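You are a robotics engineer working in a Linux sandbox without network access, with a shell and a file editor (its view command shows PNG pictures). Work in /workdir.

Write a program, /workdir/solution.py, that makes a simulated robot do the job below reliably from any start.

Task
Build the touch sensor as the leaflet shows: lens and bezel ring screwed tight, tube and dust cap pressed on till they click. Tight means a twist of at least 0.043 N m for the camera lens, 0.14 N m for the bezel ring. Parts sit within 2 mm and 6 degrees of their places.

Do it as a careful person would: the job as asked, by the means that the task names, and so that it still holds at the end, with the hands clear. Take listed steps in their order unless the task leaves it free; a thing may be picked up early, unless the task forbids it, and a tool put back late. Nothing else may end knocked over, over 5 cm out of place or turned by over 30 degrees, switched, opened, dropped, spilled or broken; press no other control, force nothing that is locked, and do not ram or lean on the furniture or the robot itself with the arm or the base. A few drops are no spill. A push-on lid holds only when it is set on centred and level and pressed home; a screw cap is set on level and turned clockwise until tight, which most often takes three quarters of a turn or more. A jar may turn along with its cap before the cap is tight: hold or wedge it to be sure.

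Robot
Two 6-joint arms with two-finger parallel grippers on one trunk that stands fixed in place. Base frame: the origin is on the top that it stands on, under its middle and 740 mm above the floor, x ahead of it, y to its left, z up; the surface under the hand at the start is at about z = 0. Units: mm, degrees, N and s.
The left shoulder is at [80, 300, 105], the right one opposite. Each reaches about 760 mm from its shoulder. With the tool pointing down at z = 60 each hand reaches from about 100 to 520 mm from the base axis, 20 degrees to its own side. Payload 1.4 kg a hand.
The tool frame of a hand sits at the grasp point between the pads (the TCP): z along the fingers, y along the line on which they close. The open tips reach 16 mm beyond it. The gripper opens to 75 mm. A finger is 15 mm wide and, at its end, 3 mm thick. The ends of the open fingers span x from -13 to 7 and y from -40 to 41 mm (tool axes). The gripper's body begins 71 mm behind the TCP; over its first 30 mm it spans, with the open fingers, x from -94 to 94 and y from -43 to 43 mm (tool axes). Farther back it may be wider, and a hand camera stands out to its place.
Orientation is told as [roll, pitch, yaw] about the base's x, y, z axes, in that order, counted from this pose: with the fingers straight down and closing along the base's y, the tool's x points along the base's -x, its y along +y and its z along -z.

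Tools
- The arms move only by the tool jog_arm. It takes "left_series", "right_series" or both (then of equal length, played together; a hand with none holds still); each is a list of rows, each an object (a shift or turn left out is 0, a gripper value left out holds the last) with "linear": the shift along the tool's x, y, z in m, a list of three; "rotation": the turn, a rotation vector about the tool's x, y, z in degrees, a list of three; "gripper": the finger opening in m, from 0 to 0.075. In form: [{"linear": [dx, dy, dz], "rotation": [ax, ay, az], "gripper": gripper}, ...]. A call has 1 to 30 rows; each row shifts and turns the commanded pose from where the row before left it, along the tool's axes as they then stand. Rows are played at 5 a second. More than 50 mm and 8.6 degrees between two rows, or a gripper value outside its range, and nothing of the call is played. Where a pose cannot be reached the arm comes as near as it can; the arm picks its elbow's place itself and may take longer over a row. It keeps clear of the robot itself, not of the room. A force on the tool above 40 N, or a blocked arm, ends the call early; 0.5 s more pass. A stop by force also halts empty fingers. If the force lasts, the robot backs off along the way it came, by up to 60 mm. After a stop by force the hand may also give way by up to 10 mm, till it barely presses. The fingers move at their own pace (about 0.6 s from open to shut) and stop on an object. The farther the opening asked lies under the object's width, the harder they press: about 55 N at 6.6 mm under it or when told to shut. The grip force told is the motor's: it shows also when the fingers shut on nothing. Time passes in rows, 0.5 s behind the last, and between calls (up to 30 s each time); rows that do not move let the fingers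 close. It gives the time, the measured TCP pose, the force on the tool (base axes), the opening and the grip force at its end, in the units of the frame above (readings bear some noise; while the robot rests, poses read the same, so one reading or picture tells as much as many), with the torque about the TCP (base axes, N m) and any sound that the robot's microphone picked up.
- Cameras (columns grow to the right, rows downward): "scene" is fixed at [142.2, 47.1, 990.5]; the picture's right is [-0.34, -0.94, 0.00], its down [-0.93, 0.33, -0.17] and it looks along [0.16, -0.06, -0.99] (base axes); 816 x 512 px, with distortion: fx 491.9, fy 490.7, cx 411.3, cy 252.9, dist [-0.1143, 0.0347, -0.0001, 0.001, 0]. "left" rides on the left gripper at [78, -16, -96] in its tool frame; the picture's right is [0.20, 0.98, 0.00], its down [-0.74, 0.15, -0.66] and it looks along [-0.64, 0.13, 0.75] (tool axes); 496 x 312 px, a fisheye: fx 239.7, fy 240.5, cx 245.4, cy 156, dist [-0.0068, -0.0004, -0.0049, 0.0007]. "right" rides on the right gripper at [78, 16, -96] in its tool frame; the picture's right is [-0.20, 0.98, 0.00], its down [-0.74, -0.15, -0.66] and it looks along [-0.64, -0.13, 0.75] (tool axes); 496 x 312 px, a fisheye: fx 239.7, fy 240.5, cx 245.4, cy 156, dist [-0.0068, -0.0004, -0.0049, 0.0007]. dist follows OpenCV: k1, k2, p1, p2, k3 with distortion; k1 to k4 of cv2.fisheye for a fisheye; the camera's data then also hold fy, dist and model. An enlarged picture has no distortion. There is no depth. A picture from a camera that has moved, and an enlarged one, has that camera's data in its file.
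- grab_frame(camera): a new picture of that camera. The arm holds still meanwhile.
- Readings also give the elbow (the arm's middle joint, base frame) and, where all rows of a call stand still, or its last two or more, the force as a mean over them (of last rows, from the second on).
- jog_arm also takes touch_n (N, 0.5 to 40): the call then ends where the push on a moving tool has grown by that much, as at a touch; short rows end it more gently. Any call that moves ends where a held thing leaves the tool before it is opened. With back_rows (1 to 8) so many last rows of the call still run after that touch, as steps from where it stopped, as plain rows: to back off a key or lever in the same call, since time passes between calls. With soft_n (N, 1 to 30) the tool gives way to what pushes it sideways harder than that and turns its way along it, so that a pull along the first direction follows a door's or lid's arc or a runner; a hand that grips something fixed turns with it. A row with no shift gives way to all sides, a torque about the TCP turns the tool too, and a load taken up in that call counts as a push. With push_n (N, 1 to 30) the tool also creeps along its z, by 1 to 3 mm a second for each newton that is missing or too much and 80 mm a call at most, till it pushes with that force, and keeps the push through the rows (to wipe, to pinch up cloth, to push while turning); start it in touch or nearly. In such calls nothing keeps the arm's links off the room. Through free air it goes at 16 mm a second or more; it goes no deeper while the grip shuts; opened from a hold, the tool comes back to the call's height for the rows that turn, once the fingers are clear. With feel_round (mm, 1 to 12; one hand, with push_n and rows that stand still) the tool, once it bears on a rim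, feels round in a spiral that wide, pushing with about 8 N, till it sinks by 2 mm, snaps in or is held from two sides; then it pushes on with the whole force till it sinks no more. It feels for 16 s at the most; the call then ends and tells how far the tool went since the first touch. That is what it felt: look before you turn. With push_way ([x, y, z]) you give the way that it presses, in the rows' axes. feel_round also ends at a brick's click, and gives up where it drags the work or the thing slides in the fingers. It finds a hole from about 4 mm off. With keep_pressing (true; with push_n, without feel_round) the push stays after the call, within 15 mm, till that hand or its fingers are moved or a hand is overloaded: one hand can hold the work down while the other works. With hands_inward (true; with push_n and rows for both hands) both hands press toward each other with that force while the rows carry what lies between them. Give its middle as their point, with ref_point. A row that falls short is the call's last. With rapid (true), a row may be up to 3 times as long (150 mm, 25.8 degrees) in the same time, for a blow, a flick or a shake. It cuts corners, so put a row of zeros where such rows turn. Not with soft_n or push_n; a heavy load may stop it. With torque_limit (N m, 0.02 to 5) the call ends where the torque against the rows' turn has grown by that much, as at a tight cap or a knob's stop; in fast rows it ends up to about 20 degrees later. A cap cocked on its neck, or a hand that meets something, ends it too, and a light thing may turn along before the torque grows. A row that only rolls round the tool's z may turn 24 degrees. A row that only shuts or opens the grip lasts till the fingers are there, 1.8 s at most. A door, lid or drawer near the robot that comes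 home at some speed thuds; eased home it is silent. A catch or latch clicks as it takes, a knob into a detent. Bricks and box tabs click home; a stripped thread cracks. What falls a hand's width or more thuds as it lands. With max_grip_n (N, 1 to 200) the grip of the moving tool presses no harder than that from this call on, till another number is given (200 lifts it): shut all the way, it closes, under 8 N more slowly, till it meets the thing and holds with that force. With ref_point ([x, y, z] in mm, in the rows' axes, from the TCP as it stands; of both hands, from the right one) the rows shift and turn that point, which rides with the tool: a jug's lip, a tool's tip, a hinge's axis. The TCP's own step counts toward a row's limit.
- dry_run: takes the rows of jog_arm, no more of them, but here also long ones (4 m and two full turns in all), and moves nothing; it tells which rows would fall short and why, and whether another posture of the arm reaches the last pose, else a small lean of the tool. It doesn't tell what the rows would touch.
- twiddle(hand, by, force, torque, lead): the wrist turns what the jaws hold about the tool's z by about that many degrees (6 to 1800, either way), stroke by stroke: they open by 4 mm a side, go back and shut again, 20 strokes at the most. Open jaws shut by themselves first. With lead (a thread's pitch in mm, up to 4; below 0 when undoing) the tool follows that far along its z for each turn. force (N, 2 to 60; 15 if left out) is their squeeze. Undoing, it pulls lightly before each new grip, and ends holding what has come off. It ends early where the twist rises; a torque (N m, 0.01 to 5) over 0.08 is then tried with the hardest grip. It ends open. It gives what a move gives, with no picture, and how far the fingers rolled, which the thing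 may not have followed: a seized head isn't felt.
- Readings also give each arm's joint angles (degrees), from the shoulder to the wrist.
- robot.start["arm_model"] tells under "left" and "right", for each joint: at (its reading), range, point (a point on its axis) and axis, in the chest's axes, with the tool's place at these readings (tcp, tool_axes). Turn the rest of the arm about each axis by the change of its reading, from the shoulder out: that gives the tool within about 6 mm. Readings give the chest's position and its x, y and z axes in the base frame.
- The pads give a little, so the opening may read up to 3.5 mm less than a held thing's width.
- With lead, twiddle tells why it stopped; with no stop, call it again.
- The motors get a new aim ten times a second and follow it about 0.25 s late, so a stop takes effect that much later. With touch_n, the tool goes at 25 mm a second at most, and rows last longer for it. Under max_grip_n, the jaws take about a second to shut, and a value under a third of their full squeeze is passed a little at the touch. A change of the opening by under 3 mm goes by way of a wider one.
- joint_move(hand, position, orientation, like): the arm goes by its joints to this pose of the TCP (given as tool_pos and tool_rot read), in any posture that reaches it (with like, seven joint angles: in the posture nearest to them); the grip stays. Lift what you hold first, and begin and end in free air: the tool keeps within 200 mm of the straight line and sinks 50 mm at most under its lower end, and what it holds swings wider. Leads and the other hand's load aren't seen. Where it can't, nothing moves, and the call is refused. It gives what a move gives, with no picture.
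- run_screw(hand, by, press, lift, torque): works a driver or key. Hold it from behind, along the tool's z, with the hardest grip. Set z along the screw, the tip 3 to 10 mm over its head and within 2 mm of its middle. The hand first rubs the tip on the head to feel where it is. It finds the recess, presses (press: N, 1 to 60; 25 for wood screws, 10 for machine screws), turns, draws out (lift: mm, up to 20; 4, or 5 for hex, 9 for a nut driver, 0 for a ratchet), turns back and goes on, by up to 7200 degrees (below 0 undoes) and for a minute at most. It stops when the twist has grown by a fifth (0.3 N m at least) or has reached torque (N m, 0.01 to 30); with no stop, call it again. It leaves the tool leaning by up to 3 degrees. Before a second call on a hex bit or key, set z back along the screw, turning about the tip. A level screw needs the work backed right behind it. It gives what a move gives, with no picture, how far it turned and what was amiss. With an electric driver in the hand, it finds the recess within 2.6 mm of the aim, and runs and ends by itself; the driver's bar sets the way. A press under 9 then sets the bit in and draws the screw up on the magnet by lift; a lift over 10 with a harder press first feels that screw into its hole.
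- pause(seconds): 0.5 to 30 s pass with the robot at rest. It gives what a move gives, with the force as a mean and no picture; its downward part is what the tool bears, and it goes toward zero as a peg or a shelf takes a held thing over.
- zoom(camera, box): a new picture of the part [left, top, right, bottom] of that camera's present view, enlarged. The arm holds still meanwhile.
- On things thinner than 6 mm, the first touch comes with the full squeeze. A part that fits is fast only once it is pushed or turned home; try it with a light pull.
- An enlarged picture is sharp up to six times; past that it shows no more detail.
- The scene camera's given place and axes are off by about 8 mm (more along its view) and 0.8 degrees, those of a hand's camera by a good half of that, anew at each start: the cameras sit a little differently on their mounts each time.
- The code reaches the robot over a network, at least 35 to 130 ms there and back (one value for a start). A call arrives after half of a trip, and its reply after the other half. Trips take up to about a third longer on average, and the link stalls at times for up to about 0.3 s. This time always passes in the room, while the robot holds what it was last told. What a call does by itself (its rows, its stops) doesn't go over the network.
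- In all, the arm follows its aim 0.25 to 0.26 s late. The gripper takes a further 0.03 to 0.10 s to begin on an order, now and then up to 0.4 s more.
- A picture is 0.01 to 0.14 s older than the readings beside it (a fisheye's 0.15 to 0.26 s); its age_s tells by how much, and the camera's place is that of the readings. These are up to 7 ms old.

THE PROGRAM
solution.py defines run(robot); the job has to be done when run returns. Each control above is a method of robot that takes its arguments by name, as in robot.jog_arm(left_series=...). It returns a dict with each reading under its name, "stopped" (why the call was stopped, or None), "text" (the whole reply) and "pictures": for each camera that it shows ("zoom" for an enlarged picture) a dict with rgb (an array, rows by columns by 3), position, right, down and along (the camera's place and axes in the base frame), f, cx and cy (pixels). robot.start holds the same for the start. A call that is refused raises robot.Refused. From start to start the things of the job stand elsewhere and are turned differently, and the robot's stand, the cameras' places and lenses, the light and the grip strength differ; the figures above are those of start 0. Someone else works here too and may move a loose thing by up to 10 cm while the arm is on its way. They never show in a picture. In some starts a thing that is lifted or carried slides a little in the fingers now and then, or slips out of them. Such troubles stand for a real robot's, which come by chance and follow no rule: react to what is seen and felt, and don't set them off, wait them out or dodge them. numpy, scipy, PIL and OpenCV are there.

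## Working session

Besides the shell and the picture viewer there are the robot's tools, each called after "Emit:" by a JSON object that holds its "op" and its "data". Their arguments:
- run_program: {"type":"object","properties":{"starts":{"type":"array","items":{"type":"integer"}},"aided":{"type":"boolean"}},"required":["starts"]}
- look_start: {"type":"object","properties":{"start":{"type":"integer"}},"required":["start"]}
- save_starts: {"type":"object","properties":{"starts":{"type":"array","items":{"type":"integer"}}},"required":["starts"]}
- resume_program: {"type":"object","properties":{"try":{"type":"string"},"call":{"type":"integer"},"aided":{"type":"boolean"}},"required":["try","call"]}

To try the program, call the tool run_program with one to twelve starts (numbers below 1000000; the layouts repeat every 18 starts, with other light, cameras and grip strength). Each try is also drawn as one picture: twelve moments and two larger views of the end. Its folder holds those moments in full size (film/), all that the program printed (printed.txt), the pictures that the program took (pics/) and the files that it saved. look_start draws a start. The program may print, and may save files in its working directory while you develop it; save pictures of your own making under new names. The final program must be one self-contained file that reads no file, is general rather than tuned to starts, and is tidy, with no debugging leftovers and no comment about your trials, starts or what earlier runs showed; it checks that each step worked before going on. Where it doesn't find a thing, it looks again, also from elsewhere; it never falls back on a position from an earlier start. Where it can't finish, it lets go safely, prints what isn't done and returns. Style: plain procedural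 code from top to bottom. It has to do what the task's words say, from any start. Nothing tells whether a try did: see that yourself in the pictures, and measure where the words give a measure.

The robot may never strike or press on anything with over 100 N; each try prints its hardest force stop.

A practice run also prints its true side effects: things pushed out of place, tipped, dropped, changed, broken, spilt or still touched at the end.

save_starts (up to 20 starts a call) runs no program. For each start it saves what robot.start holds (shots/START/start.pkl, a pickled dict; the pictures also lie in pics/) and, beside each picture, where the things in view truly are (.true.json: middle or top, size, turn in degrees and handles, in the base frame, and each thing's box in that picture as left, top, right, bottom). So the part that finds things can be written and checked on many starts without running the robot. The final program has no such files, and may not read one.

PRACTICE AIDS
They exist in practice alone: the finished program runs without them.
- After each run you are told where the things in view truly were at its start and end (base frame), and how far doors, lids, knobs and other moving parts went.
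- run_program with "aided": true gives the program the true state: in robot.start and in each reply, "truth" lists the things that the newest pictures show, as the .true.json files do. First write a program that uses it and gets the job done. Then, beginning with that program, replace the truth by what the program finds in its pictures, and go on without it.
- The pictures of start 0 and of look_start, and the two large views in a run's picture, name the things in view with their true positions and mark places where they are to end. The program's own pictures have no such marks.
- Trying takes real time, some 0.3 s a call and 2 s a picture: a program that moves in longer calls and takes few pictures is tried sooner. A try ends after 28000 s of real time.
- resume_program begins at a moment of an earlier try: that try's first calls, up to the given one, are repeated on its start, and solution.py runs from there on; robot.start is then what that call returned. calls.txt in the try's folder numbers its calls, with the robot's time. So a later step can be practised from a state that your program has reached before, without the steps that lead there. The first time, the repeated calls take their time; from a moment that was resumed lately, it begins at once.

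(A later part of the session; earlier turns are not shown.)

Emit:
{"op": "run_program", "data": {"starts": [12,6,1,3,8,9,10,15], "aided": true}}

```text
start 12: the program ran to its end; ended at 516 s after 333 calls; force stops 0; side effects: none; picture: runs/016_start12/film.png
truly, at the start (base frame, mm): sensor foot middle [124.0, 81.0, 15.0], turned 42.0 degrees; camera board middle [419.0, -112.0, 8.0], turned 166.0 degrees; light ring middle [380.0, 112.0, 7.0], turned -52.0 degrees; acrylic disc middle [342.0, -208.0, 7.0], turned 57.0 degrees; gel dome middle [252.0, -220.0, 11.0], turned -44.0 degrees; camera lens middle [309.0, 179.0, 10.0], turned 31.0 degrees; sensor tube middle [252.0, 70.0, 24.0], turned -166.0 degrees; bezel ring middle [150.0, -57.0, 17.0], turned 121.0 degrees; dust cap middle [267.0, -30.0, 11.0], turned 166.0 degrees; lens holder middle [255.0, 205.0, 6.0], turned -90.0 degrees; first sensor tote middle [560.0, 460.0, 38.0], turned -90.0 degrees; second sensor tote middle [560.0, -460.0, 38.0], turned -90.0 degrees; leaflet middle [589.0, -73.0, 133.0], turned -83.0 degrees
truly, at the end (base frame, mm): sensor foot middle [124.0, 81.0, 15.0], turned 42.0 degrees; camera board middle [124.0, 81.0, 30.0], turned 42.0 degrees; light ring middle [380.0, 112.0, 7.0], turned -52.0 degrees; acrylic disc middle [342.0, -208.0, 7.0], turned 57.0 degrees; gel dome middle [252.0, -220.0, 11.0], turned -44.0 degrees; camera lens middle [124.0, 81.0, 44.0], turned -15.0 degrees; sensor tube middle [252.0, 70.0, 24.0], turned -166.0 degrees; bezel ring middle [150.0, -57.0, 17.0], turned 121.0 degrees; dust cap middle [267.0, -30.0, 11.0], turned 166.0 degrees; lens holder middle [255.0, 205.0, 6.0], turned -90.0 degrees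; second sensor tote middle [560.0, -460.0, 38.0], turned -90.0 degrees; first sensor tote middle [560.0, 460.0, 38.0], turned -90.0 degrees
200 lens: the fingers missed the lens
244 lens: the fingers missed the lens
287 lens: the fingers missed the lens
330 lens: the fingers missed the lens
374 lens: the fingers missed the lens
417 lens: the fingers missed the lens
460 lens: the fingers missed the lens
504 lens: the fingers missed the lens
516 Not done: lens, tube, ring, disc, dome, bezel, cap

start 6: the program ran to its end; ended at 481 s after 312 calls; force stops 0; side effects: none; picture: runs/016_start6/film.png
truly, at the start (base frame, mm): sensor foot middle [228.0, 28.0, 15.0], turned 104.0 degrees; camera board middle [268.0, 204.0, 8.0], turned 98.0 degrees; light ring middle [159.0, 183.0, 7.0], turned 59.0 degrees; acrylic disc middle [327.0, 133.0, 7.0], turned -17.0 degrees; gel dome middle [433.0, -25.0, 11.0], turned -92.0 degrees; camera lens middle [377.0, 291.0, 10.0], turned -94.0 degrees; sensor tube middle [340.0, 48.0, 24.0], turned -104.0 degrees; bezel ring middle [299.0, -164.0, 17.0], turned -103.0 degrees; dust cap middle [287.0, -261.0, 11.0], turned -16.0 degrees; lens holder middle [255.0, 305.0, 6.0], turned -90.0 degrees; second sensor tote middle [560.0, -360.0, 38.0], turned -90.0 degrees; leaflet middle [601.0, 39.0, 133.0], turned -95.0 degrees; first sensor tote middle [560.0, 560.0, 38.0], turned -90.0 degrees
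truly, at the end (base frame, mm): sensor foot middle [228.0, 28.0, 15.0], turned 104.0 degrees; camera board middle [227.0, 28.0, 30.0], turned 104.0 degrees; light ring middle [159.0, 183.0, 7.0], turned 59.0 degrees; acrylic disc middle [327.0, 133.0, 7.0], turned -17.0 degrees; gel dome middle [433.0, -25.0, 11.0], turned -92.0 degrees; camera lens middle [227.0, 28.0, 44.0], turned -151.0 degrees; sensor tube middle [340.0, 48.0, 24.0], turned -104.0 degrees; bezel ring middle [299.0, -164.0, 17.0], turned -103.0 degrees; dust cap middle [287.0, -261.0, 11.0], turned -16.0 degrees; lens holder middle [255.0, 305.0, 6.0], turned -90.0 degrees; first sensor tote middle [560.0, 560.0, 38.0], turned -90.0 degrees
158 lens: the fingers missed the lens
203 lens: the fingers missed the lens
248 lens: the fingers missed the lens
291 lens: the fingers missed the lens
336 lens: the fingers missed the lens
379 lens: the fingers missed the lens
423 lens: the fingers missed the lens
468 lens: the fingers missed the lens
480 Not done: lens, tube, ring, disc, dome, bezel, cap

start 1: the program ran to its end; ended at 588 s after 400 calls; force stops 0; side effects: none; picture: runs/016_start1/film.png
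truly, at the start (base frame, mm): sensor foot middle [164.0, -70.0, 15.0], turned -134.0 degrees; camera board middle [303.0, 352.0, 8.0], turned -121.0 degrees; light ring middle [309.0, 225.0, 7.0], turned -128.0 degrees; acrylic disc middle [306.0, -8.0, 7.0], turned -71.0 degrees; gel dome middle [250.0, -306.0, 11.0], turned 85.0 degrees; camera lens middle [305.0, 415.0, 10.0], turned -16.0 degrees; sensor tube middle [278.0, 120.0, 24.0], turned -171.0 degrees; bezel ring middle [393.0, 95.0, 17.0], turned -177.0 degrees; dust cap middle [313.0, -110.0, 11.0], turned 97.0 degrees; second sensor tote middle [510.0, -410.0, 38.0], turned -90.0 degrees; lens holder middle [205.0, 255.0, 6.0], turned -90.0 degrees; first sensor tote middle [510.0, 510.0, 38.0], turned -90.0 degrees; leaflet middle [571.0, 17.0, 133.0], turned -85.0 degrees
truly, at the end (base frame, mm): sensor foot middle [164.0, -70.0, 15.0], turned -134.0 degrees; camera board middle [164.0, -71.0, 30.0], turned -134.0 degrees; light ring middle [309.0, 225.0, 7.0], turned -128.0 degrees; acrylic disc middle [306.0, -8.0, 7.0], turned -71.0 degrees; gel dome middle [250.0, -306.0, 11.0], turned 85.0 degrees; camera lens middle [164.0, -71.0, 44.0], turned -103.0 degrees; sensor tube middle [278.0, 120.0, 24.0], turned -171.0 degrees; bezel ring middle [393.0, 95.0, 17.0], turned -177.0 degrees; dust cap middle [313.0, -110.0, 11.0], turned 97.0 degrees; lens holder middle [205.0, 255.0, 6.0], turned -90.0 degrees; first sensor tote middle [510.0, 510.0, 38.0], turned -90.0 degrees; second sensor tote middle [510.0, -410.0, 38.0], turned -90.0 degrees
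240 lens: the fingers missed the lens
304 lens: the fingers missed the lens
348 lens: the fingers missed the lens
392 lens: the fingers missed the lens
436 lens: the fingers missed the lens
482 lens: the fingers missed the lens
527 lens: the fingers missed the lens
572 lens: the fingers missed the lens
588 Not done: lens, tube, ring, disc, dome, bezel, cap

start 3: the program ran to its end; ended at 205 s after 166 calls; force stops 0; side effects: none; picture: runs/016_start3/film.png
truly, at the start (base frame, mm): sensor foot middle [297.0, -57.0, 15.0], turned 21.0 degrees; camera board middle [425.0, -80.0, 8.0], turned 150.0 degrees; light ring middle [135.0, 193.0, 7.0], turned 51.0 degrees; acrylic disc middle [392.0, -200.0, 7.0], turned 100.0 degrees; gel dome middle [416.0, 5.0, 11.0], turned 56.0 degrees; camera lens middle [309.0, 305.0, 10.0], turned 172.0 degrees; sensor tube middle [169.0, 10.0, 24.0], turned 52.0 degrees; bezel ring middle [368.0, 111.0, 17.0], turned -21.0 degrees; dust cap middle [148.0, -188.0, 11.0], turned 41.0 degrees; lens holder middle [255.0, 205.0, 6.0], turned -90.0 degrees; first sensor tote middle [560.0, 460.0, 38.0], turned -90.0 degrees; second sensor tote middle [560.0, -460.0, 38.0], turned -90.0 degrees; leaflet middle [588.0, 17.0, 133.0], turned -87.0 degrees
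truly, at the end (base frame, mm): sensor foot middle [297.0, -57.0, 15.0], turned 21.0 degrees; camera board middle [310.0, -198.0, 8.0], turned 10.0 degrees; light ring middle [135.0, 193.0, 7.0], turned 51.0 degrees; acrylic disc middle [392.0, -200.0, 7.0], turned 100.0 degrees; gel dome middle [416.0, 5.0, 11.0], turned 56.0 degrees; camera lens middle [309.0, 305.0, 10.0], turned 172.0 degrees; sensor tube middle [169.0, 10.0, 24.0], turned 52.0 degrees; bezel ring middle [368.0, 111.0, 17.0], turned -21.0 degrees; dust cap middle [148.0, -188.0, 11.0], turned 41.0 degrees; lens holder middle [255.0, 205.0, 6.0], turned -90.0 degrees; second sensor tote middle [560.0, -460.0, 38.0], turned -90.0 degrees; first sensor tote middle [560.0, 460.0, 38.0], turned -90.0 degrees
68 board: the board has slipped out
68 board: stopped in row 1 (right hand): the held thing left the tool; the commanded pose is now the measured one
98 board: the fingers missed the board
115 board: the fingers missed the board
135 board: the fingers missed the board
157 board: the fingers missed the board
175 board: the fingers missed the board
195 board: the fingers missed the board
205 Not done: board, lens, tube, ring, disc, dome, bezel, cap

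start 8: the program ran to its end; ended at 500 s after 324 calls; force stops 0; side effects: none; picture: runs/016_start8/film.png
truly, at the start (base frame, mm): sensor foot middle [159.0, 16.0, 15.0], turned -4.0 degrees; camera board middle [213.0, -154.0, 8.0], turned -108.0 degrees; light ring middle [354.0, 266.0, 7.0], turned 75.0 degrees; acrylic disc middle [269.0, -91.0, 7.0], turned 32.0 degrees; gel dome middle [287.0, -346.0, 11.0], turned -78.0 degrees; camera lens middle [294.0, 34.0, 10.0], turned -107.0 degrees; sensor tube middle [145.0, 239.0, 24.0], turned -74.0 degrees; bezel ring middle [373.0, 11.0, 17.0], turned 100.0 degrees; dust cap middle [332.0, -254.0, 11.0], turned -173.0 degrees; lens holder middle [255.0, 205.0, 6.0], turned -90.0 degrees; first sensor tote middle [560.0, 460.0, 38.0], turned -90.0 degrees; second sensor tote middle [560.0, -460.0, 38.0], turned -90.0 degrees; leaflet middle [593.0, -12.0, 133.0], turned -99.0 degrees
truly, at the end (base frame, mm): sensor foot middle [159.0, 16.0, 15.0], turned -4.0 degrees; camera board middle [159.0, 16.0, 30.0], turned -4.0 degrees; light ring middle [354.0, 266.0, 7.0], turned 75.0 degrees; acrylic disc middle [269.0, -91.0, 7.0], turned 32.0 degrees; gel dome middle [287.0, -346.0, 11.0], turned -78.0 degrees; camera lens middle [159.0, 16.0, 44.0], turned -144.0 degrees; sensor tube middle [145.0, 239.0, 24.0], turned -74.0 degrees; bezel ring middle [373.0, 11.0, 17.0], turned 100.0 degrees; dust cap middle [332.0, -254.0, 11.0], turned -173.0 degrees; lens holder middle [255.0, 205.0, 6.0], turned -90.0 degrees; first sensor tote middle [560.0, 460.0, 38.0], turned -90.0 degrees; second sensor tote middle [560.0, -460.0, 38.0], turned -90.0 degrees
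173 lens: the fingers missed the lens
218 lens: the fingers missed the lens
263 lens: the fingers missed the lens
307 lens: the fingers missed the lens
351 lens: the fingers missed the lens
396 lens: the fingers missed the lens
443 lens: the fingers missed the lens
487 lens: the fingers missed the lens
500 Not done: lens, tube, ring, disc, dome, bezel, cap

start 9: the program ran to its end; ended at 635 s after 424 calls; force stops 0; side effects: none; picture: runs/016_start9/film.png
truly, at the start (base frame, mm): sensor foot middle [297.0, 49.0, 15.0], turned 74.0 degrees; camera board middle [138.0, 195.0, 8.0], turned -19.0 degrees; light ring middle [342.0, 179.0, 7.0], turned -158.0 degrees; acrylic disc middle [189.0, -228.0, 7.0], turned -132.0 degrees; gel dome middle [194.0, -146.0, 11.0], turned 141.0 degrees; camera lens middle [198.0, 115.0, 10.0], turned 10.0 degrees; sensor tube middle [409.0, -7.0, 24.0], turned -62.0 degrees; bezel ring middle [338.0, -196.0, 17.0], turned 157.0 degrees; dust cap middle [328.0, -100.0, 11.0], turned -163.0 degrees; lens holder middle [255.0, 205.0, 6.0], turned -90.0 degrees; first sensor tote middle [560.0, 460.0, 38.0], turned -90.0 degrees; second sensor tote middle [560.0, -460.0, 38.0], turned -90.0 degrees; leaflet middle [619.0, -30.0, 133.0], turned -92.0 degrees
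truly, at the end (base frame, mm): sensor foot middle [231.0, -19.0, 15.0], turned 104.0 degrees; camera board middle [232.0, -19.0, 30.0], turned 104.0 degrees; light ring middle [342.0, 179.0, 7.0], turned -158.0 degrees; acrylic disc middle [189.0, -228.0, 7.0], turned -132.0 degrees; gel dome middle [194.0, -146.0, 11.0], turned 141.0 degrees; camera lens middle [232.0, -19.0, 44.0], turned 0.0 degrees; sensor tube middle [409.0, -7.0, 24.0], turned -62.0 degrees; bezel ring middle [338.0, -196.0, 17.0], turned 157.0 degrees; dust cap middle [328.0, -100.0, 11.0], turned -163.0 degrees; lens holder middle [255.0, 205.0, 6.0], turned -90.0 degrees; second sensor tote middle [560.0, -460.0, 38.0], turned -90.0 degrees; first sensor tote middle [560.0, 460.0, 38.0], turned -90.0 degrees
48 board: the foot is no longer where it was seen
299 lens: the fingers missed the lens
345 lens: the fingers missed the lens
391 lens: the fingers missed the lens
437 lens: the fingers missed the lens
484 lens: the fingers missed the lens
530 lens: the fingers missed the lens
576 lens: the fingers missed the lens
622 lens: the fingers missed the lens
635 Not done: lens, tube, ring, disc, dome, bezel, cap

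start 10: the program ran to its end; ended at 503 s after 331 calls; force stops 0; side effects: none; picture: runs/016_start10/film.png
truly, at the start (base frame, mm): sensor foot middle [209.0, 67.0, 15.0], turned -171.0 degrees; camera board middle [436.0, -53.0, 8.0], turned -37.0 degrees; light ring middle [346.0, 412.0, 7.0], turned 71.0 degrees; acrylic disc middle [290.0, 245.0, 7.0], turned 112.0 degrees; gel dome middle [149.0, -66.0, 11.0], turned -82.0 degrees; camera lens middle [315.0, 156.0, 10.0], turned 40.0 degrees; sensor tube middle [382.0, 66.0, 24.0], turned -150.0 degrees; bezel ring middle [198.0, -172.0, 17.0], turned -163.0 degrees; dust cap middle [282.0, -51.0, 11.0], turned -55.0 degrees; lens holder middle [255.0, 305.0, 6.0], turned -90.0 degrees; second sensor tote middle [560.0, -360.0, 38.0], turned -90.0 degrees; leaflet middle [587.0, 42.0, 133.0], turned -95.0 degrees; first sensor tote middle [560.0, 560.0, 38.0], turned -90.0 degrees
truly, at the end (base frame, mm): sensor foot middle [209.0, 67.0, 15.0], turned -171.0 degrees; camera board middle [209.0, 67.0, 30.0], turned -170.0 degrees; light ring middle [346.0, 412.0, 7.0], turned 71.0 degrees; acrylic disc middle [290.0, 245.0, 7.0], turned 112.0 degrees; gel dome middle [149.0, -66.0, 11.0], turned -82.0 degrees; camera lens middle [209.0, 67.0, 44.0], turned 12.0 degrees; sensor tube middle [382.0, 66.0, 24.0], turned -150.0 degrees; bezel ring middle [198.0, -172.0, 17.0], turned -163.0 degrees; dust cap middle [282.0, -51.0, 11.0], turned -55.0 degrees; lens holder middle [255.0, 305.0, 6.0], turned -90.0 degrees; first sensor tote middle [560.0, 560.0, 38.0], turned -90.0 degrees; grease tin middle [255.0, -945.0, 18.0], turned -80.0 degrees
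177 lens: the fingers missed the lens
221 lens: the fingers missed the lens
264 lens: the fingers missed the lens
310 lens: the fingers missed the lens
356 lens: the fingers missed the lens
400 lens: the fingers missed the lens
447 lens: the fingers missed the lens
492 lens: the fingers missed the lens
503 Not done: lens, tube, ring, disc, dome, bezel, cap

start 15: the program ran to its end; ended at 484 s after 322 calls; force stops 0; side effects: none; picture: runs/016_start15/film.png
truly, at the start (base frame, mm): sensor foot middle [306.0, -64.0, 15.0], turned -100.0 degrees; camera board middle [164.0, -125.0, 8.0], turned -96.0 degrees; light ring middle [443.0, -13.0, 7.0], turned -179.0 degrees; acrylic disc middle [356.0, 77.0, 7.0], turned 51.0 degrees; gel dome middle [309.0, -194.0, 11.0], turned 100.0 degrees; camera lens middle [228.0, 251.0, 10.0], turned 106.0 degrees; sensor tube middle [126.0, 25.0, 24.0], turned 72.0 degrees; bezel ring middle [409.0, -194.0, 17.0], turned -43.0 degrees; dust cap middle [203.0, -248.0, 11.0], turned 72.0 degrees; first sensor tote middle [560.0, 360.0, 38.0], turned -90.0 degrees; lens holder middle [255.0, 105.0, 6.0], turned -90.0 degrees; leaflet middle [651.0, -93.0, 133.0], turned -93.0 degrees; second sensor tote middle [560.0, -560.0, 38.0], turned -90.0 degrees
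truly, at the end (base frame, mm): sensor foot middle [306.0, -64.0, 15.0], turned -100.0 degrees; camera board middle [306.0, -63.0, 30.0], turned -100.0 degrees; light ring middle [443.0, -13.0, 7.0], turned -179.0 degrees; acrylic disc middle [356.0, 77.0, 7.0], turned 51.0 degrees; gel dome middle [309.0, -194.0, 11.0], turned 100.0 degrees; camera lens middle [306.0, -63.0, 44.0], turned 35.0 degrees; sensor tube middle [126.0, 25.0, 24.0], turned 72.0 degrees; bezel ring middle [409.0, -194.0, 17.0], turned -43.0 degrees; dust cap middle [203.0, -248.0, 11.0], turned 72.0 degrees; lens holder middle [255.0, 105.0, 6.0], turned -90.0 degrees
207 lens: the fingers missed the lens
250 lens: the fingers missed the lens
294 lens: the fingers missed the lens
337 lens: the fingers missed the lens
381 lens: the fingers missed the lens
425 lens: the fingers missed the lens
469 lens: the fingers missed the lens
484 Not done: lens, tube, ring, disc, dome, bezel, cap
```

```bash
cd /workdir && python3 sm.py 016 | cut -c1-260 | head -120; wc -l src/*
```

```text
016_start1 | board@26 relay g2p1s10 [-0.8 0.63] | lens@130 g4p4s10 [3.2 0.58] 
   *240 lens: the fingers missed the lens | rel 0.7,0.7 z34 y-103 t0 F 164,-70 y-134
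    [2.7 0.52] 
   *304 lens: the fingers missed the lens | rel 0.7,0.7 z34 y-103 t0 F 164,-70 y-134
    [2.4 0.50] 
   *348 lens: the fingers missed the lens | rel 0.7,0.7 z34 y-103 t0 F 164,-70 y-134
    [1.5 0.44] 
   *392 lens: the fingers missed the lens | rel 0.7,0.7 z34 y-103 t0 F 164,-70 y-134
    [2. 0.50] 
   *436 lens: the fingers missed the lens | rel 0.7,0.7 z34 y-103 t0 F 164,-70 y-134
    [2. 0.50] 
   *482 lens: the fingers missed the lens | rel 0.7,0.7 z34 y-103 t0 F 164,-70 y-134
    [2.4 0.52] 
   *527 lens: the fingers missed the lens | rel 0.7,0.7 z34 y-103 t0 F 164,-70 y-134
    [2.2 0.50] 
   *572 lens: the fingers missed the lens | rel 0.7,0.7 z34 y-103 t0 F 164,-70 y-134
    
   *588 Not done: lens, tube, ring, disc, dome, bezel, cap | rel 0.7,0.7 z34 y-103 t0 F 164,-70 y-134
    END 588 real 819.00
016_start10 | board@25 g2p1s9 [-0.2 0.63] | lens@92 g2p1s9 [2.6 0.56] 
   *177 lens: the fingers missed the lens | rel 0.0,0.0 z34 y12 t0 F 209,67 y-171
    [3.4 0.56] 
   *221 lens: the fingers missed the lens | rel 0.0,0.0 z34 y12 t0 F 209,67 y-171
    [3.1 0.55] 
   *264 lens: the fingers missed the lens | rel 0.0,0.0 z34 y12 t0 F 209,67 y-171
    [3.2 0.55] 
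   *310 lens: the fingers missed the lens | rel 0.0,0.0 z34 y12 t0 F 209,67 y-171
    [3.2 0.56] 
   *356 lens: the fingers missed the lens | rel 0.0,0.0 z34 y12 t0 F 209,67 y-171
    [3.3 0.55] 
   *400 lens: the fingers missed the lens | rel 0.0,0.0 z34 y12 t0 F 209,67 y-171
    [3.2 0.55] 
   *447 lens: the fingers missed the lens | rel 0.0,0.0 z34 y12 t0 F 209,67 y-171
    [3.1 0.56] 
   *492 lens: the fingers missed the lens | rel 0.0,0.0 z34 y12 t0 F 209,67 y-171
    
   *503 Not done: lens, tube, ring, disc, dome, bezel, cap | rel 0.0,0.0 z34 y12 t0 F 209,67 y-171
    END 503 real 713.17
016_start12 | board@26 relay g2p1s11 [0.6 0.42] | lens@129 g2p1s3 [2.9 0.58] 
   *200 lens: the fingers missed the lens | rel 0.0,0.0 z34 y-15 t0 F 124,81 y42
    [5. 0.50] 
   *244 lens: the fingers missed the lens | rel 0.0,0.0 z34 y-15 t0 F 124,81 y42
    [4.9 0.51] 
   *287 lens: the fingers missed the lens | rel 0.0,0.0 z34 y-15 t0 F 124,81 y42
    [4.6 0.51] 
   *330 lens: the fingers missed the lens | rel 0.0,0.0 z34 y-15 t0 F 124,81 y42
    [3.3 0.55] 
   *374 lens: the fingers missed the lens | rel 0.0,0.0 z34 y-15 t0 F 124,81 y42
    [4.7 0.52] 
   *417 lens: the fingers missed the lens | rel 0.0,0.0 z34 y-15 t0 F 124,81 y42
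    [4.7 0.51] 
   *460 lens: the fingers missed the lens | rel 0.0,0.0 z34 y-15 t0 F 124,81 y42
    [5.1 0.51] 
   *504 lens: the fingers missed the lens | rel 0.0,0.0 z34 y-15 t0 F 124,81 y42
    
   *516 Not done: lens, tube, ring, disc, dome, bezel, cap | rel 0.0,0.0 z34 y-15 t0 F 124,81 y42
    END 516 real 755.48
016_start15 | board@26 g2p1s3 [-0.6 0.60] | lens@84 relay g2p1s5 [2.5 0.54] 
   *207 lens: the fingers missed the lens | rel -1.0,-0.2 z34 y35 t0 F 306,-64 y-100
    [3.1 0.54] 
   *250 lens: the fingers missed the lens | rel -1.0,-0.2 z34 y35 t0 F 306,-64 y-100
    [3.1 0.55] 
   *294 lens: the fingers missed the lens | rel -1.0,-0.2 z34 y35 t0 F 306,-64 y-100
    [3.1 0.54] 
   *337 lens: the fingers missed the lens | rel -1.0,-0.2 z34 y35 t0 F 306,-64 y-100
    [3.2 0.53] 
   *381 lens: the fingers missed the lens | rel -1.0,-0.2 z34 y35 t0 F 306,-64 y-100
    [2.8 0.53] 
   *425 lens: the fingers missed the lens | rel -1.0,-0.2 z34 y35 t0 F 306,-64 y-100
    [3.1 0.54] 
   *469 lens: the fingers missed the lens | rel -1.0,-0.2 z34 y35 t0 F 306,-64 y-100
    
   *484 Not done: lens, tube, ring, disc, dome, bezel, cap | rel -1.0,-0.2 z34 y35 t0 F 306,-64 y-100
    END 484 real 702.71
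016_start3 | board@27 relay 
   *68 board: the board has slipped out | 310,-201 z-1 y10 t161 F 297,-57 y21
    
   *68 jog_arm ['stopped in row 1 (right hand): the held thing left the tool; the commanded pose is now the measured one'] | 310,-198 z0 
    
   *68 board: stopped in row 1 (right hand): the held thing left the tool; the commanded pose is now the measured one | 310,-198 z0 y10 t
    
   *98 board: the fingers missed the board | 310,-198 z0 y10 t180 F 297,-57 y21
    
   *115 board: the fingers missed the board | 310,-198 z0 y10 t180 F 297,-57 y21
    
   *135 board: the fingers missed the board | 310,-198 z0 y10 t180 F 297,-57 y21
    
   *157 board: the fingers missed the board | 310,-198 z0 y10 t180 F 297,-57 y21
    
   *175 board: the fingers missed the board | 310,-198 z0 y10 t180 F 297,-57 y21
    
   *195 board: the fingers missed the board | 310,-198 z0 y10 t180 F 297,-57 y21
    
   *205 Not done: board, lens, tube, ring, disc, dome, bezel, cap | 310,-198 z0 y10 t180 F 297,-57 y21
    END 205 real 307.22
016_start6 | board@27 g2p1s6 [-0.7 0.69] | lens@83 g2p1s5 [-0.9 0.48] 
   *158 lens: the fingers missed the lens | rel 0.2,1.0 z34 y-151 t0 F 228,28 y104
    [2.7 0.55] 
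   *203 lens: the fingers missed the lens | rel 0.2,1.0 z34 y-151 t0 F 228,28 y104
    [2.8 0.55] 
   *248 lens: the fingers missed the lens | rel 0.2,1.0 z34 y-151 t0 F 228,28 y104
    [2.7 0.55] 
   *291 lens: the fingers missed the lens | rel 0.2,1.0 z34 y-151 t0 F 228,28 y104
    [2.8 0.55] 
   *336 lens: the fingers missed the lens | rel 0.2,1.0 z34 y-151 t0 F 228,28 y104
    [2.7 0.55] 
   *379 lens: the fingers missed the lens | rel 0.2,1.0 z34 y-151 t0 F 228,28 y104
    [2.8 0.54] 
   *423 lens: the fingers missed the lens | rel 0.2,1.0 z34 y-151 t0 F 228,28 y104
    [2.8 0.54] 
   *468 lens: the fingers missed the lens | rel 0.2,1.0 z34 y-151 t0 F 228,28 y104
    
   *480 Not done: lens, tube, ring, disc, dome, bezel, cap | rel 0.2,1.0 z34 y-151 t0 F 228,28 y104
    END 480 real 696.57
016_start8 | board@26 g2p1s8 [0.1 0.46] | lens@85 g2p1s7 [2.6 0.56] 
   *173 lens: the fingers missed the lens | rel 0.0,0.0 z34 y-144 t0 F 159,16 y-4
    [3. 0.55] 
   *218 lens: the fingers missed the lens | rel 0.0,0.0 z34 y-144 t0 F 159,16 y-4
    [3. 0.55] 
   *263 lens: the fingers missed the lens | rel 0.0,0.0 z34 y-144 t0 F 159,16 y-4
   85 src/a_base.py
  248 src/b_arm.py
  199 src/c_fit.py
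   97 src/d_shapes.py
   96 src/e_find.py
  164 src/f_look.py
  172 src/g_travel.py
  245 src/h_handle.py
  274 src/i_build.py
   80 src/j_main.py
 1660 total
```

```bash
cd /workdir && cat src/a_base.py src/b_arm.py
```

```text
"""Builds the touch sensor on its foot, part by part, guided by the cameras.

Lengths are in mm, angles in degrees, forces in N. A pose is a 4 x 4 matrix in the base frame.
"""
from types import SimpleNamespace

import cv2
import numpy as np

HANDS = ('left', 'right')
bot = SimpleNamespace()


class Trouble(Exception):
    """A step did not work out."""


# ---------------------------------------------------------------- poses

def turn(vector):
    """Rotation matrix of a rotation vector."""
    return cv2.Rodrigues(np.radians(np.asarray(vector, float)))[0]


def turn_vector(matrix):
    """Rotation vector of a rotation matrix."""
    skew = np.array([matrix[2, 1] - matrix[1, 2], matrix[0, 2] - matrix[2, 0], matrix[1, 0] - matrix[0, 1]]) / 2
    sine, cosine = np.linalg.norm(skew), (np.trace(matrix) - 1) / 2
    if sine < 1e-6 and cosine < 0:
        return np.degrees(cv2.Rodrigues(np.ascontiguousarray(matrix))[0].ravel())
    return np.degrees(skew * np.arctan2(sine, cosine) / max(sine, 1e-12))


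def frame(position=(0, 0, 0), axes=np.eye(3)):
    pose = np.eye(4)
    pose[:3, :3], pose[:3, 3] = axes, position
    return pose


def upright(position, yaw=0.0):
    return frame(position, turn([0, 0, yaw]))


def inverse(pose):
    return frame(-pose[:3, :3].T @ pose[:3, 3], pose[:3, :3].T)


def carry(pose, points):
    return np.asarray(points, float) @ pose[:3, :3].T + pose[:3, 3]


def nudged(pose, step):
    """The pose shifted by step[:3] and turned about its own origin by step[3:]."""
    return frame(pose[:3, 3] + step[:3], turn(step[3:]) @ pose[:3, :3])


def gap_between(start, goal):
    """The step that nudges start to goal."""
    return np.r_[goal[:3, 3] - start[:3, 3], turn_vector(goal[:3, :3] @ start[:3, :3].T)]


def squared_up(columns):
    u, _, vt = np.linalg.svd(np.array(columns, float).T)
    return u @ vt


def wrap(angle, period=360):
    return (angle + period / 2) % period - period / 2


def heading(vector):
    return np.degrees(np.arctan2(vector[1], vector[0]))


def along(angle):
    return np.array([np.cos(np.radians(angle)), np.sin(np.radians(angle)), 0])


def tilt_of(pose):
    return np.degrees(np.arccos(np.clip(pose[2, 2], -1, 1)))


def apart(a, b):
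    return np.hypot(a[0] - b[0], a[1] - b[1])


# ---------------------------------------------------------------- arms

DOWN = np.diag([-1.0, 1.0, -1.0])
JOINTS = [0, 1, 3, 4, 5, 6]
STIFFNESS = np.radians([80, 80, 80, 10, 10, 10])        # N m a degree
FRICTION = np.array([0.28, 0.95, 0.75, 0.52, 0.48, 0.55])   # degrees by which a sliding joint trails
SAG = np.array([0, -0.15, -0.15, 0, 0, 0])
FOOT_WEIGHT = 7


def ask(control, **arguments):
    reply = getattr(bot.robot, control)(**arguments)
    if 'left_tool_pos' in reply:
        bot.reply = reply
    bot.sounds += str(reply.get('heard', ''))
    return reply


def new_arm(hand, start):
    told, chest = start['arm_model'][hand], np.array(start['chest position'])
    axes = np.array(told['axis'])[JOINTS]
    arm = SimpleNamespace(hand=hand, side=1 if hand == 'left' else -1,
                          at=np.array(told['at'])[JOINTS], limits=np.array(told['range'])[JOINTS],
                          points=np.array(told['point'])[JOINTS] + chest,
                          axes=axes / np.linalg.norm(axes, axis=1)[:, None],
                          tool=frame(told['tcp'] + chest, squared_up(told['tool_axes'])),
                          errors=np.zeros(17), sightings=[], anchors=[], friction=np.array([FRICTION, FRICTION]),
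                          parked=False, holding=None, held=None)
    arm.base = arm.points[0]
    arm.aim = joints(arm)
    arm.mount = inverse(read_pose(arm)) @ camera_pose(start['pictures'][hand])
    return arm


def camera_pose(picture):
    return frame(picture['position'], squared_up([picture['right'], picture['down'], picture['along']]))


def read_pose(arm):
    roll, pitch, yaw = bot.reply[arm.hand + '_tool_rot']
    axes = turn([0, 0, yaw]) @ turn([0, pitch, 0]) @ turn([roll, 0, 0]) @ DOWN
    return frame(bot.reply[arm.hand + '_tool_pos'], axes)


def chain(arm, q):
    """Tool pose as the motors tell it, and its change with each joint (mm and degrees a degree)."""
    axes, shift = np.eye(3), np.zeros(3)
    spins, hubs = np.zeros((6, 3)), np.zeros((6, 3))
    for j in range(6):
        spins[j], hubs[j] = axes @ arm.axes[j], axes @ arm.points[j] + shift
        axes = axes @ turn(arm.axes[j] * (q[j] - arm.at[j]))
        shift = hubs[j] - axes @ arm.points[j]
    pose = frame(shift, axes) @ arm.tool
    return pose, np.vstack([np.radians(np.cross(spins, pose[:3, 3] - hubs)).T, spins.T])


def bending(q):
    """How far the shoulder and the elbow give under the arm's weight, by the unit of their two errors."""
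    upper, fore = np.sin(np.radians(q[1])), np.sin(np.radians(q[1] + q[2]))
    return np.array([[0, upper + fore - 1.3, 0, 0, 0, 0], [0, 0, fore - 0.9, 0, 0, 0]]).T


def true_chain(arm, q):
    """As chain, but with the errors of this arm that the pictures have brought out."""
    pose, rates = chain(arm, q + arm.errors[:6] + bending(q) @ arm.errors[12:14])
    tool = pose @ frame(arm.errors[6:9], turn(arm.errors[9:12]))
    return frame(arm.errors[14:]) @ tool, rates_at(rates, tool[:3, 3] - pose[:3, 3])


def rates_at(rates, lever):
    return np.vstack([rates[:3] + np.radians(np.cross(rates[3:].T, lever)).T, rates[3:]])


def solve(arm, goal, q=None, model=true_chain):
    """Joint angles for a tool pose, or None where there are none."""
    if q is None:
        azimuth = heading(goal[:3, 3] - arm.base)
        twist = wrap(heading(goal[:3, 1]) - 90 - azimuth)
        q = [azimuth * arm.axes[0, 2], 25, 80, 75, 90, twist * np.sign(arm.axes[5, 2])]
    q, weight = np.array(q, float), np.array([1, 1, 1, 3, 3, 3])
    for _ in range(40):
        pose, rates = model(arm, q)
        miss, rates = gap_between(pose, goal) * weight, rates * weight[:, None]
        if np.abs(miss).max() < 2e-3:
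            return q
        step = np.linalg.solve(rates.T @ rates + 1e-3 * np.eye(6), rates.T @ miss)
        q += step * min(1, 20 / np.abs(step).max())
    return None


def allowed(arm, q, margin=3.6):
    return q is not None and np.all(q > arm.limits[:, 0] + margin) and np.all(q < arm.limits[:, 1] - margin)


def joints(arm):
    rough = np.array(bot.reply[arm.hand + '_joint angles'])[JOINTS]
    fine = solve(arm, read_pose(arm), rough, chain)
    return rough if fine is None else fine


def tool_pose(arm):
    return true_chain(arm, joints(arm))[0]


def grip_width(arm):
    return bot.reply[arm.hand + '_grip_width']


def row_between(arm, start, end):
    step = inverse(chain(arm, start)[0]) @ chain(arm, end)[0]
    return {'linear': (step[:3, 3] / 1000).tolist(), 'rotation': turn_vector(step[:3, :3]).tolist()}


def size_of(row):
    """How many rows of the greatest length a row amounts to."""
    return max(np.linalg.norm(row['linear']) / 0.045, np.linalg.norm(row['rotation']) / 8.2)


def fell_short(reply):
    return any('out of reach' in key or 'fall short' in key for key in reply)


def passable(arm, path):
    """Whether the arm could go through these joint angles without meeting its limits or the robot."""
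    stations = [arm.aim] + list(path[::-(len(path) // 30 + 1)][::-1])
    rows = [row_between(arm, start, end) for start, end in zip(stations, stations[1:])]
    try:
        return not fell_short(ask('dry_run', **{arm.hand + '_series': rows}))
    except bot.robot.Refused:
        return False


def follow(arm, path, rest=0):
    """Leads the motors' aim through joint angles, and then rests for some rows."""
    stations = [arm.aim]
    for q in list(path) + [path[-1]] * rest:
        parts = int(size_of(row_between(arm, stations[-1], q))) + 1
        stations += list(np.linspace(stations[-1], q, parts + 1)[1:])
    for first in range(0, len(stations) - 1, 30):
        leg = stations[first:first + 31]
        rows = [row_between(arm, start, end) for start, end in zip(leg, leg[1:])]
        reply = ask('jog_arm', **{arm.hand + '_series': rows})
        cut_short = reply['stopped'] or fell_short(reply)
        arm.aim = joints(arm) if cut_short else leg[-1]
        if arm.holding and not grips(arm, arm.holding):
            raise Trouble(f'the {arm.holding} has slipped out')
        if cut_short:
            raise Trouble(reply['stopped'] or 'a move fell short')


def grips(arm, name):
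    return -5 < grip_width(arm) - WIDTH[name] < 3


def regain_step(arm):
    """Sets the motors' aim to a known pose again, as it drifts from the sum of the rows."""
    if arm.holding == 'foot':
        return
    hand, q = arm.hand, joints(arm)
    try:
        ask('joint_move', hand=hand, position=bot.reply[hand + '_tool_pos'],
            orientation=bot.reply[hand + '_tool_rot'], like=bot.reply[hand + '_joint angles'])
        arm.aim = q
    except bot.robot.Refused:
        pass


def set_fingers(arm, opening, squeeze=None):
    limit = {} if squeeze is None else {'max_grip_n': squeeze}
    ask('jog_arm', **{arm.hand + '_series': [{'gripper': opening / 1000}]}, **limit)


def bearing(arm, q, force=0):
    """The motors' aim that holds the arm at these joint angles, with the fingertips pressing down by force."""
    force -= FOOT_WEIGHT * (arm.holding == 'foot')
    return q + SAG - np.degrees(chain(arm, q)[1][2] * force) / 1000 / STIFFNESS


def with_lead(arm, path):
    """The path with each joint's aim so far ahead as its friction will make it trail."""
    led, way, last = [], np.zeros(6), joints(arm)
    for q in path:
        way = np.clip(way + (q - last) / 0.15, -1, 1)
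        led.append(bearing(arm, q) + way * FRICTION)
        last = q
    return led


def eased(count):
    return (1 - np.cos(np.pi * np.arange(1, count + 1) / count)) / 2


def postures(arm, poses):
    """Joint angles for each tool pose. Where one is too far or high, the fingers lean outward as little as needed."""
    path, lean = [], 0
    for pose in poses:
        for lean in range(max(0, lean - 4), 61, 2):
            swing = turn(-lean * along(heading(pose[:3, 3] - arm.base) + 90))
            q = solve(arm, frame(pose[:3, 3], swing @ pose[:3, :3]), path[-1] if path else None)
            if allowed(arm, q):
                break
        else:
            raise Trouble('a pose is out of reach')
        path.append(q)
    return path


def glide(arm, goal, pace=20, rest=2):
    """Moves the tool along a straight line, by about pace mm a row."""
    here = tool_pose(arm)
    step = gap_between(here, goal)
    count = int(1.5 * max(np.linalg.norm(step[:3]) / pace, np.linalg.norm(step[3:]) / 7.5)) + 1
    follow(arm, with_lead(arm, postures(arm, [nudged(here, step * share) for share in eased(count)])), rest)


def raised(pose, rise):
    return frame((0, 0, rise)) @ pose


def relax(arm, rows=1):
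    """Aims the motors where the arm is, so that it neither presses nor creeps."""
    follow(arm, np.linspace(arm.aim, bearing(arm, joints(arm)), rows + 1)[1:])


def settle(arm, goal, tip, sideways, vertical, angular, tries):
    """Works the joints against their friction till a point of the tool is where the goal pose has it."""
    tip, slack = frame(tip), np.array([sideways, sideways, vertical, angular, angular, angular])
    arm.friction = (arm.friction + FRICTION) / 2
    for _ in range(tries):
        q = joints(arm)
        pose, rates = true_chain(arm, q)
        miss = gap_between(pose @ tip, goal @ tip) / slack
        if max(np.hypot(*miss[:2]), np.abs(miss[2:]).max()) < 1:
            break
        rates = rates_at(rates, pose[:3, :3] @ tip[:3, 3]) / slack[:, None]
        step = np.linalg.solve(rates.T @ rates + np.eye(6), rates.T @ miss)
        way, sides = np.clip(step / 0.08, -1, 1), (np.int_(step > 0), np.arange(6))
        follow(arm, [q + step + SAG + way * arm.friction[sides]])
        shortfall = (q + step - joints(arm)) * way * (np.abs(way) == 1)
        arm.friction[sides] = np.clip(arm.friction[sides] + np.clip(0.6 * shortfall, -0.1, 0.15), 0.1, 1.8)
    relax(arm)
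    trace('settled', _, gap_between(tool_pose(arm) @ tip, goal @ tip))


def in_reach(arm, *poses):
    return all(allowed(arm, solve(arm, pose), 4) for pose in poses)
```

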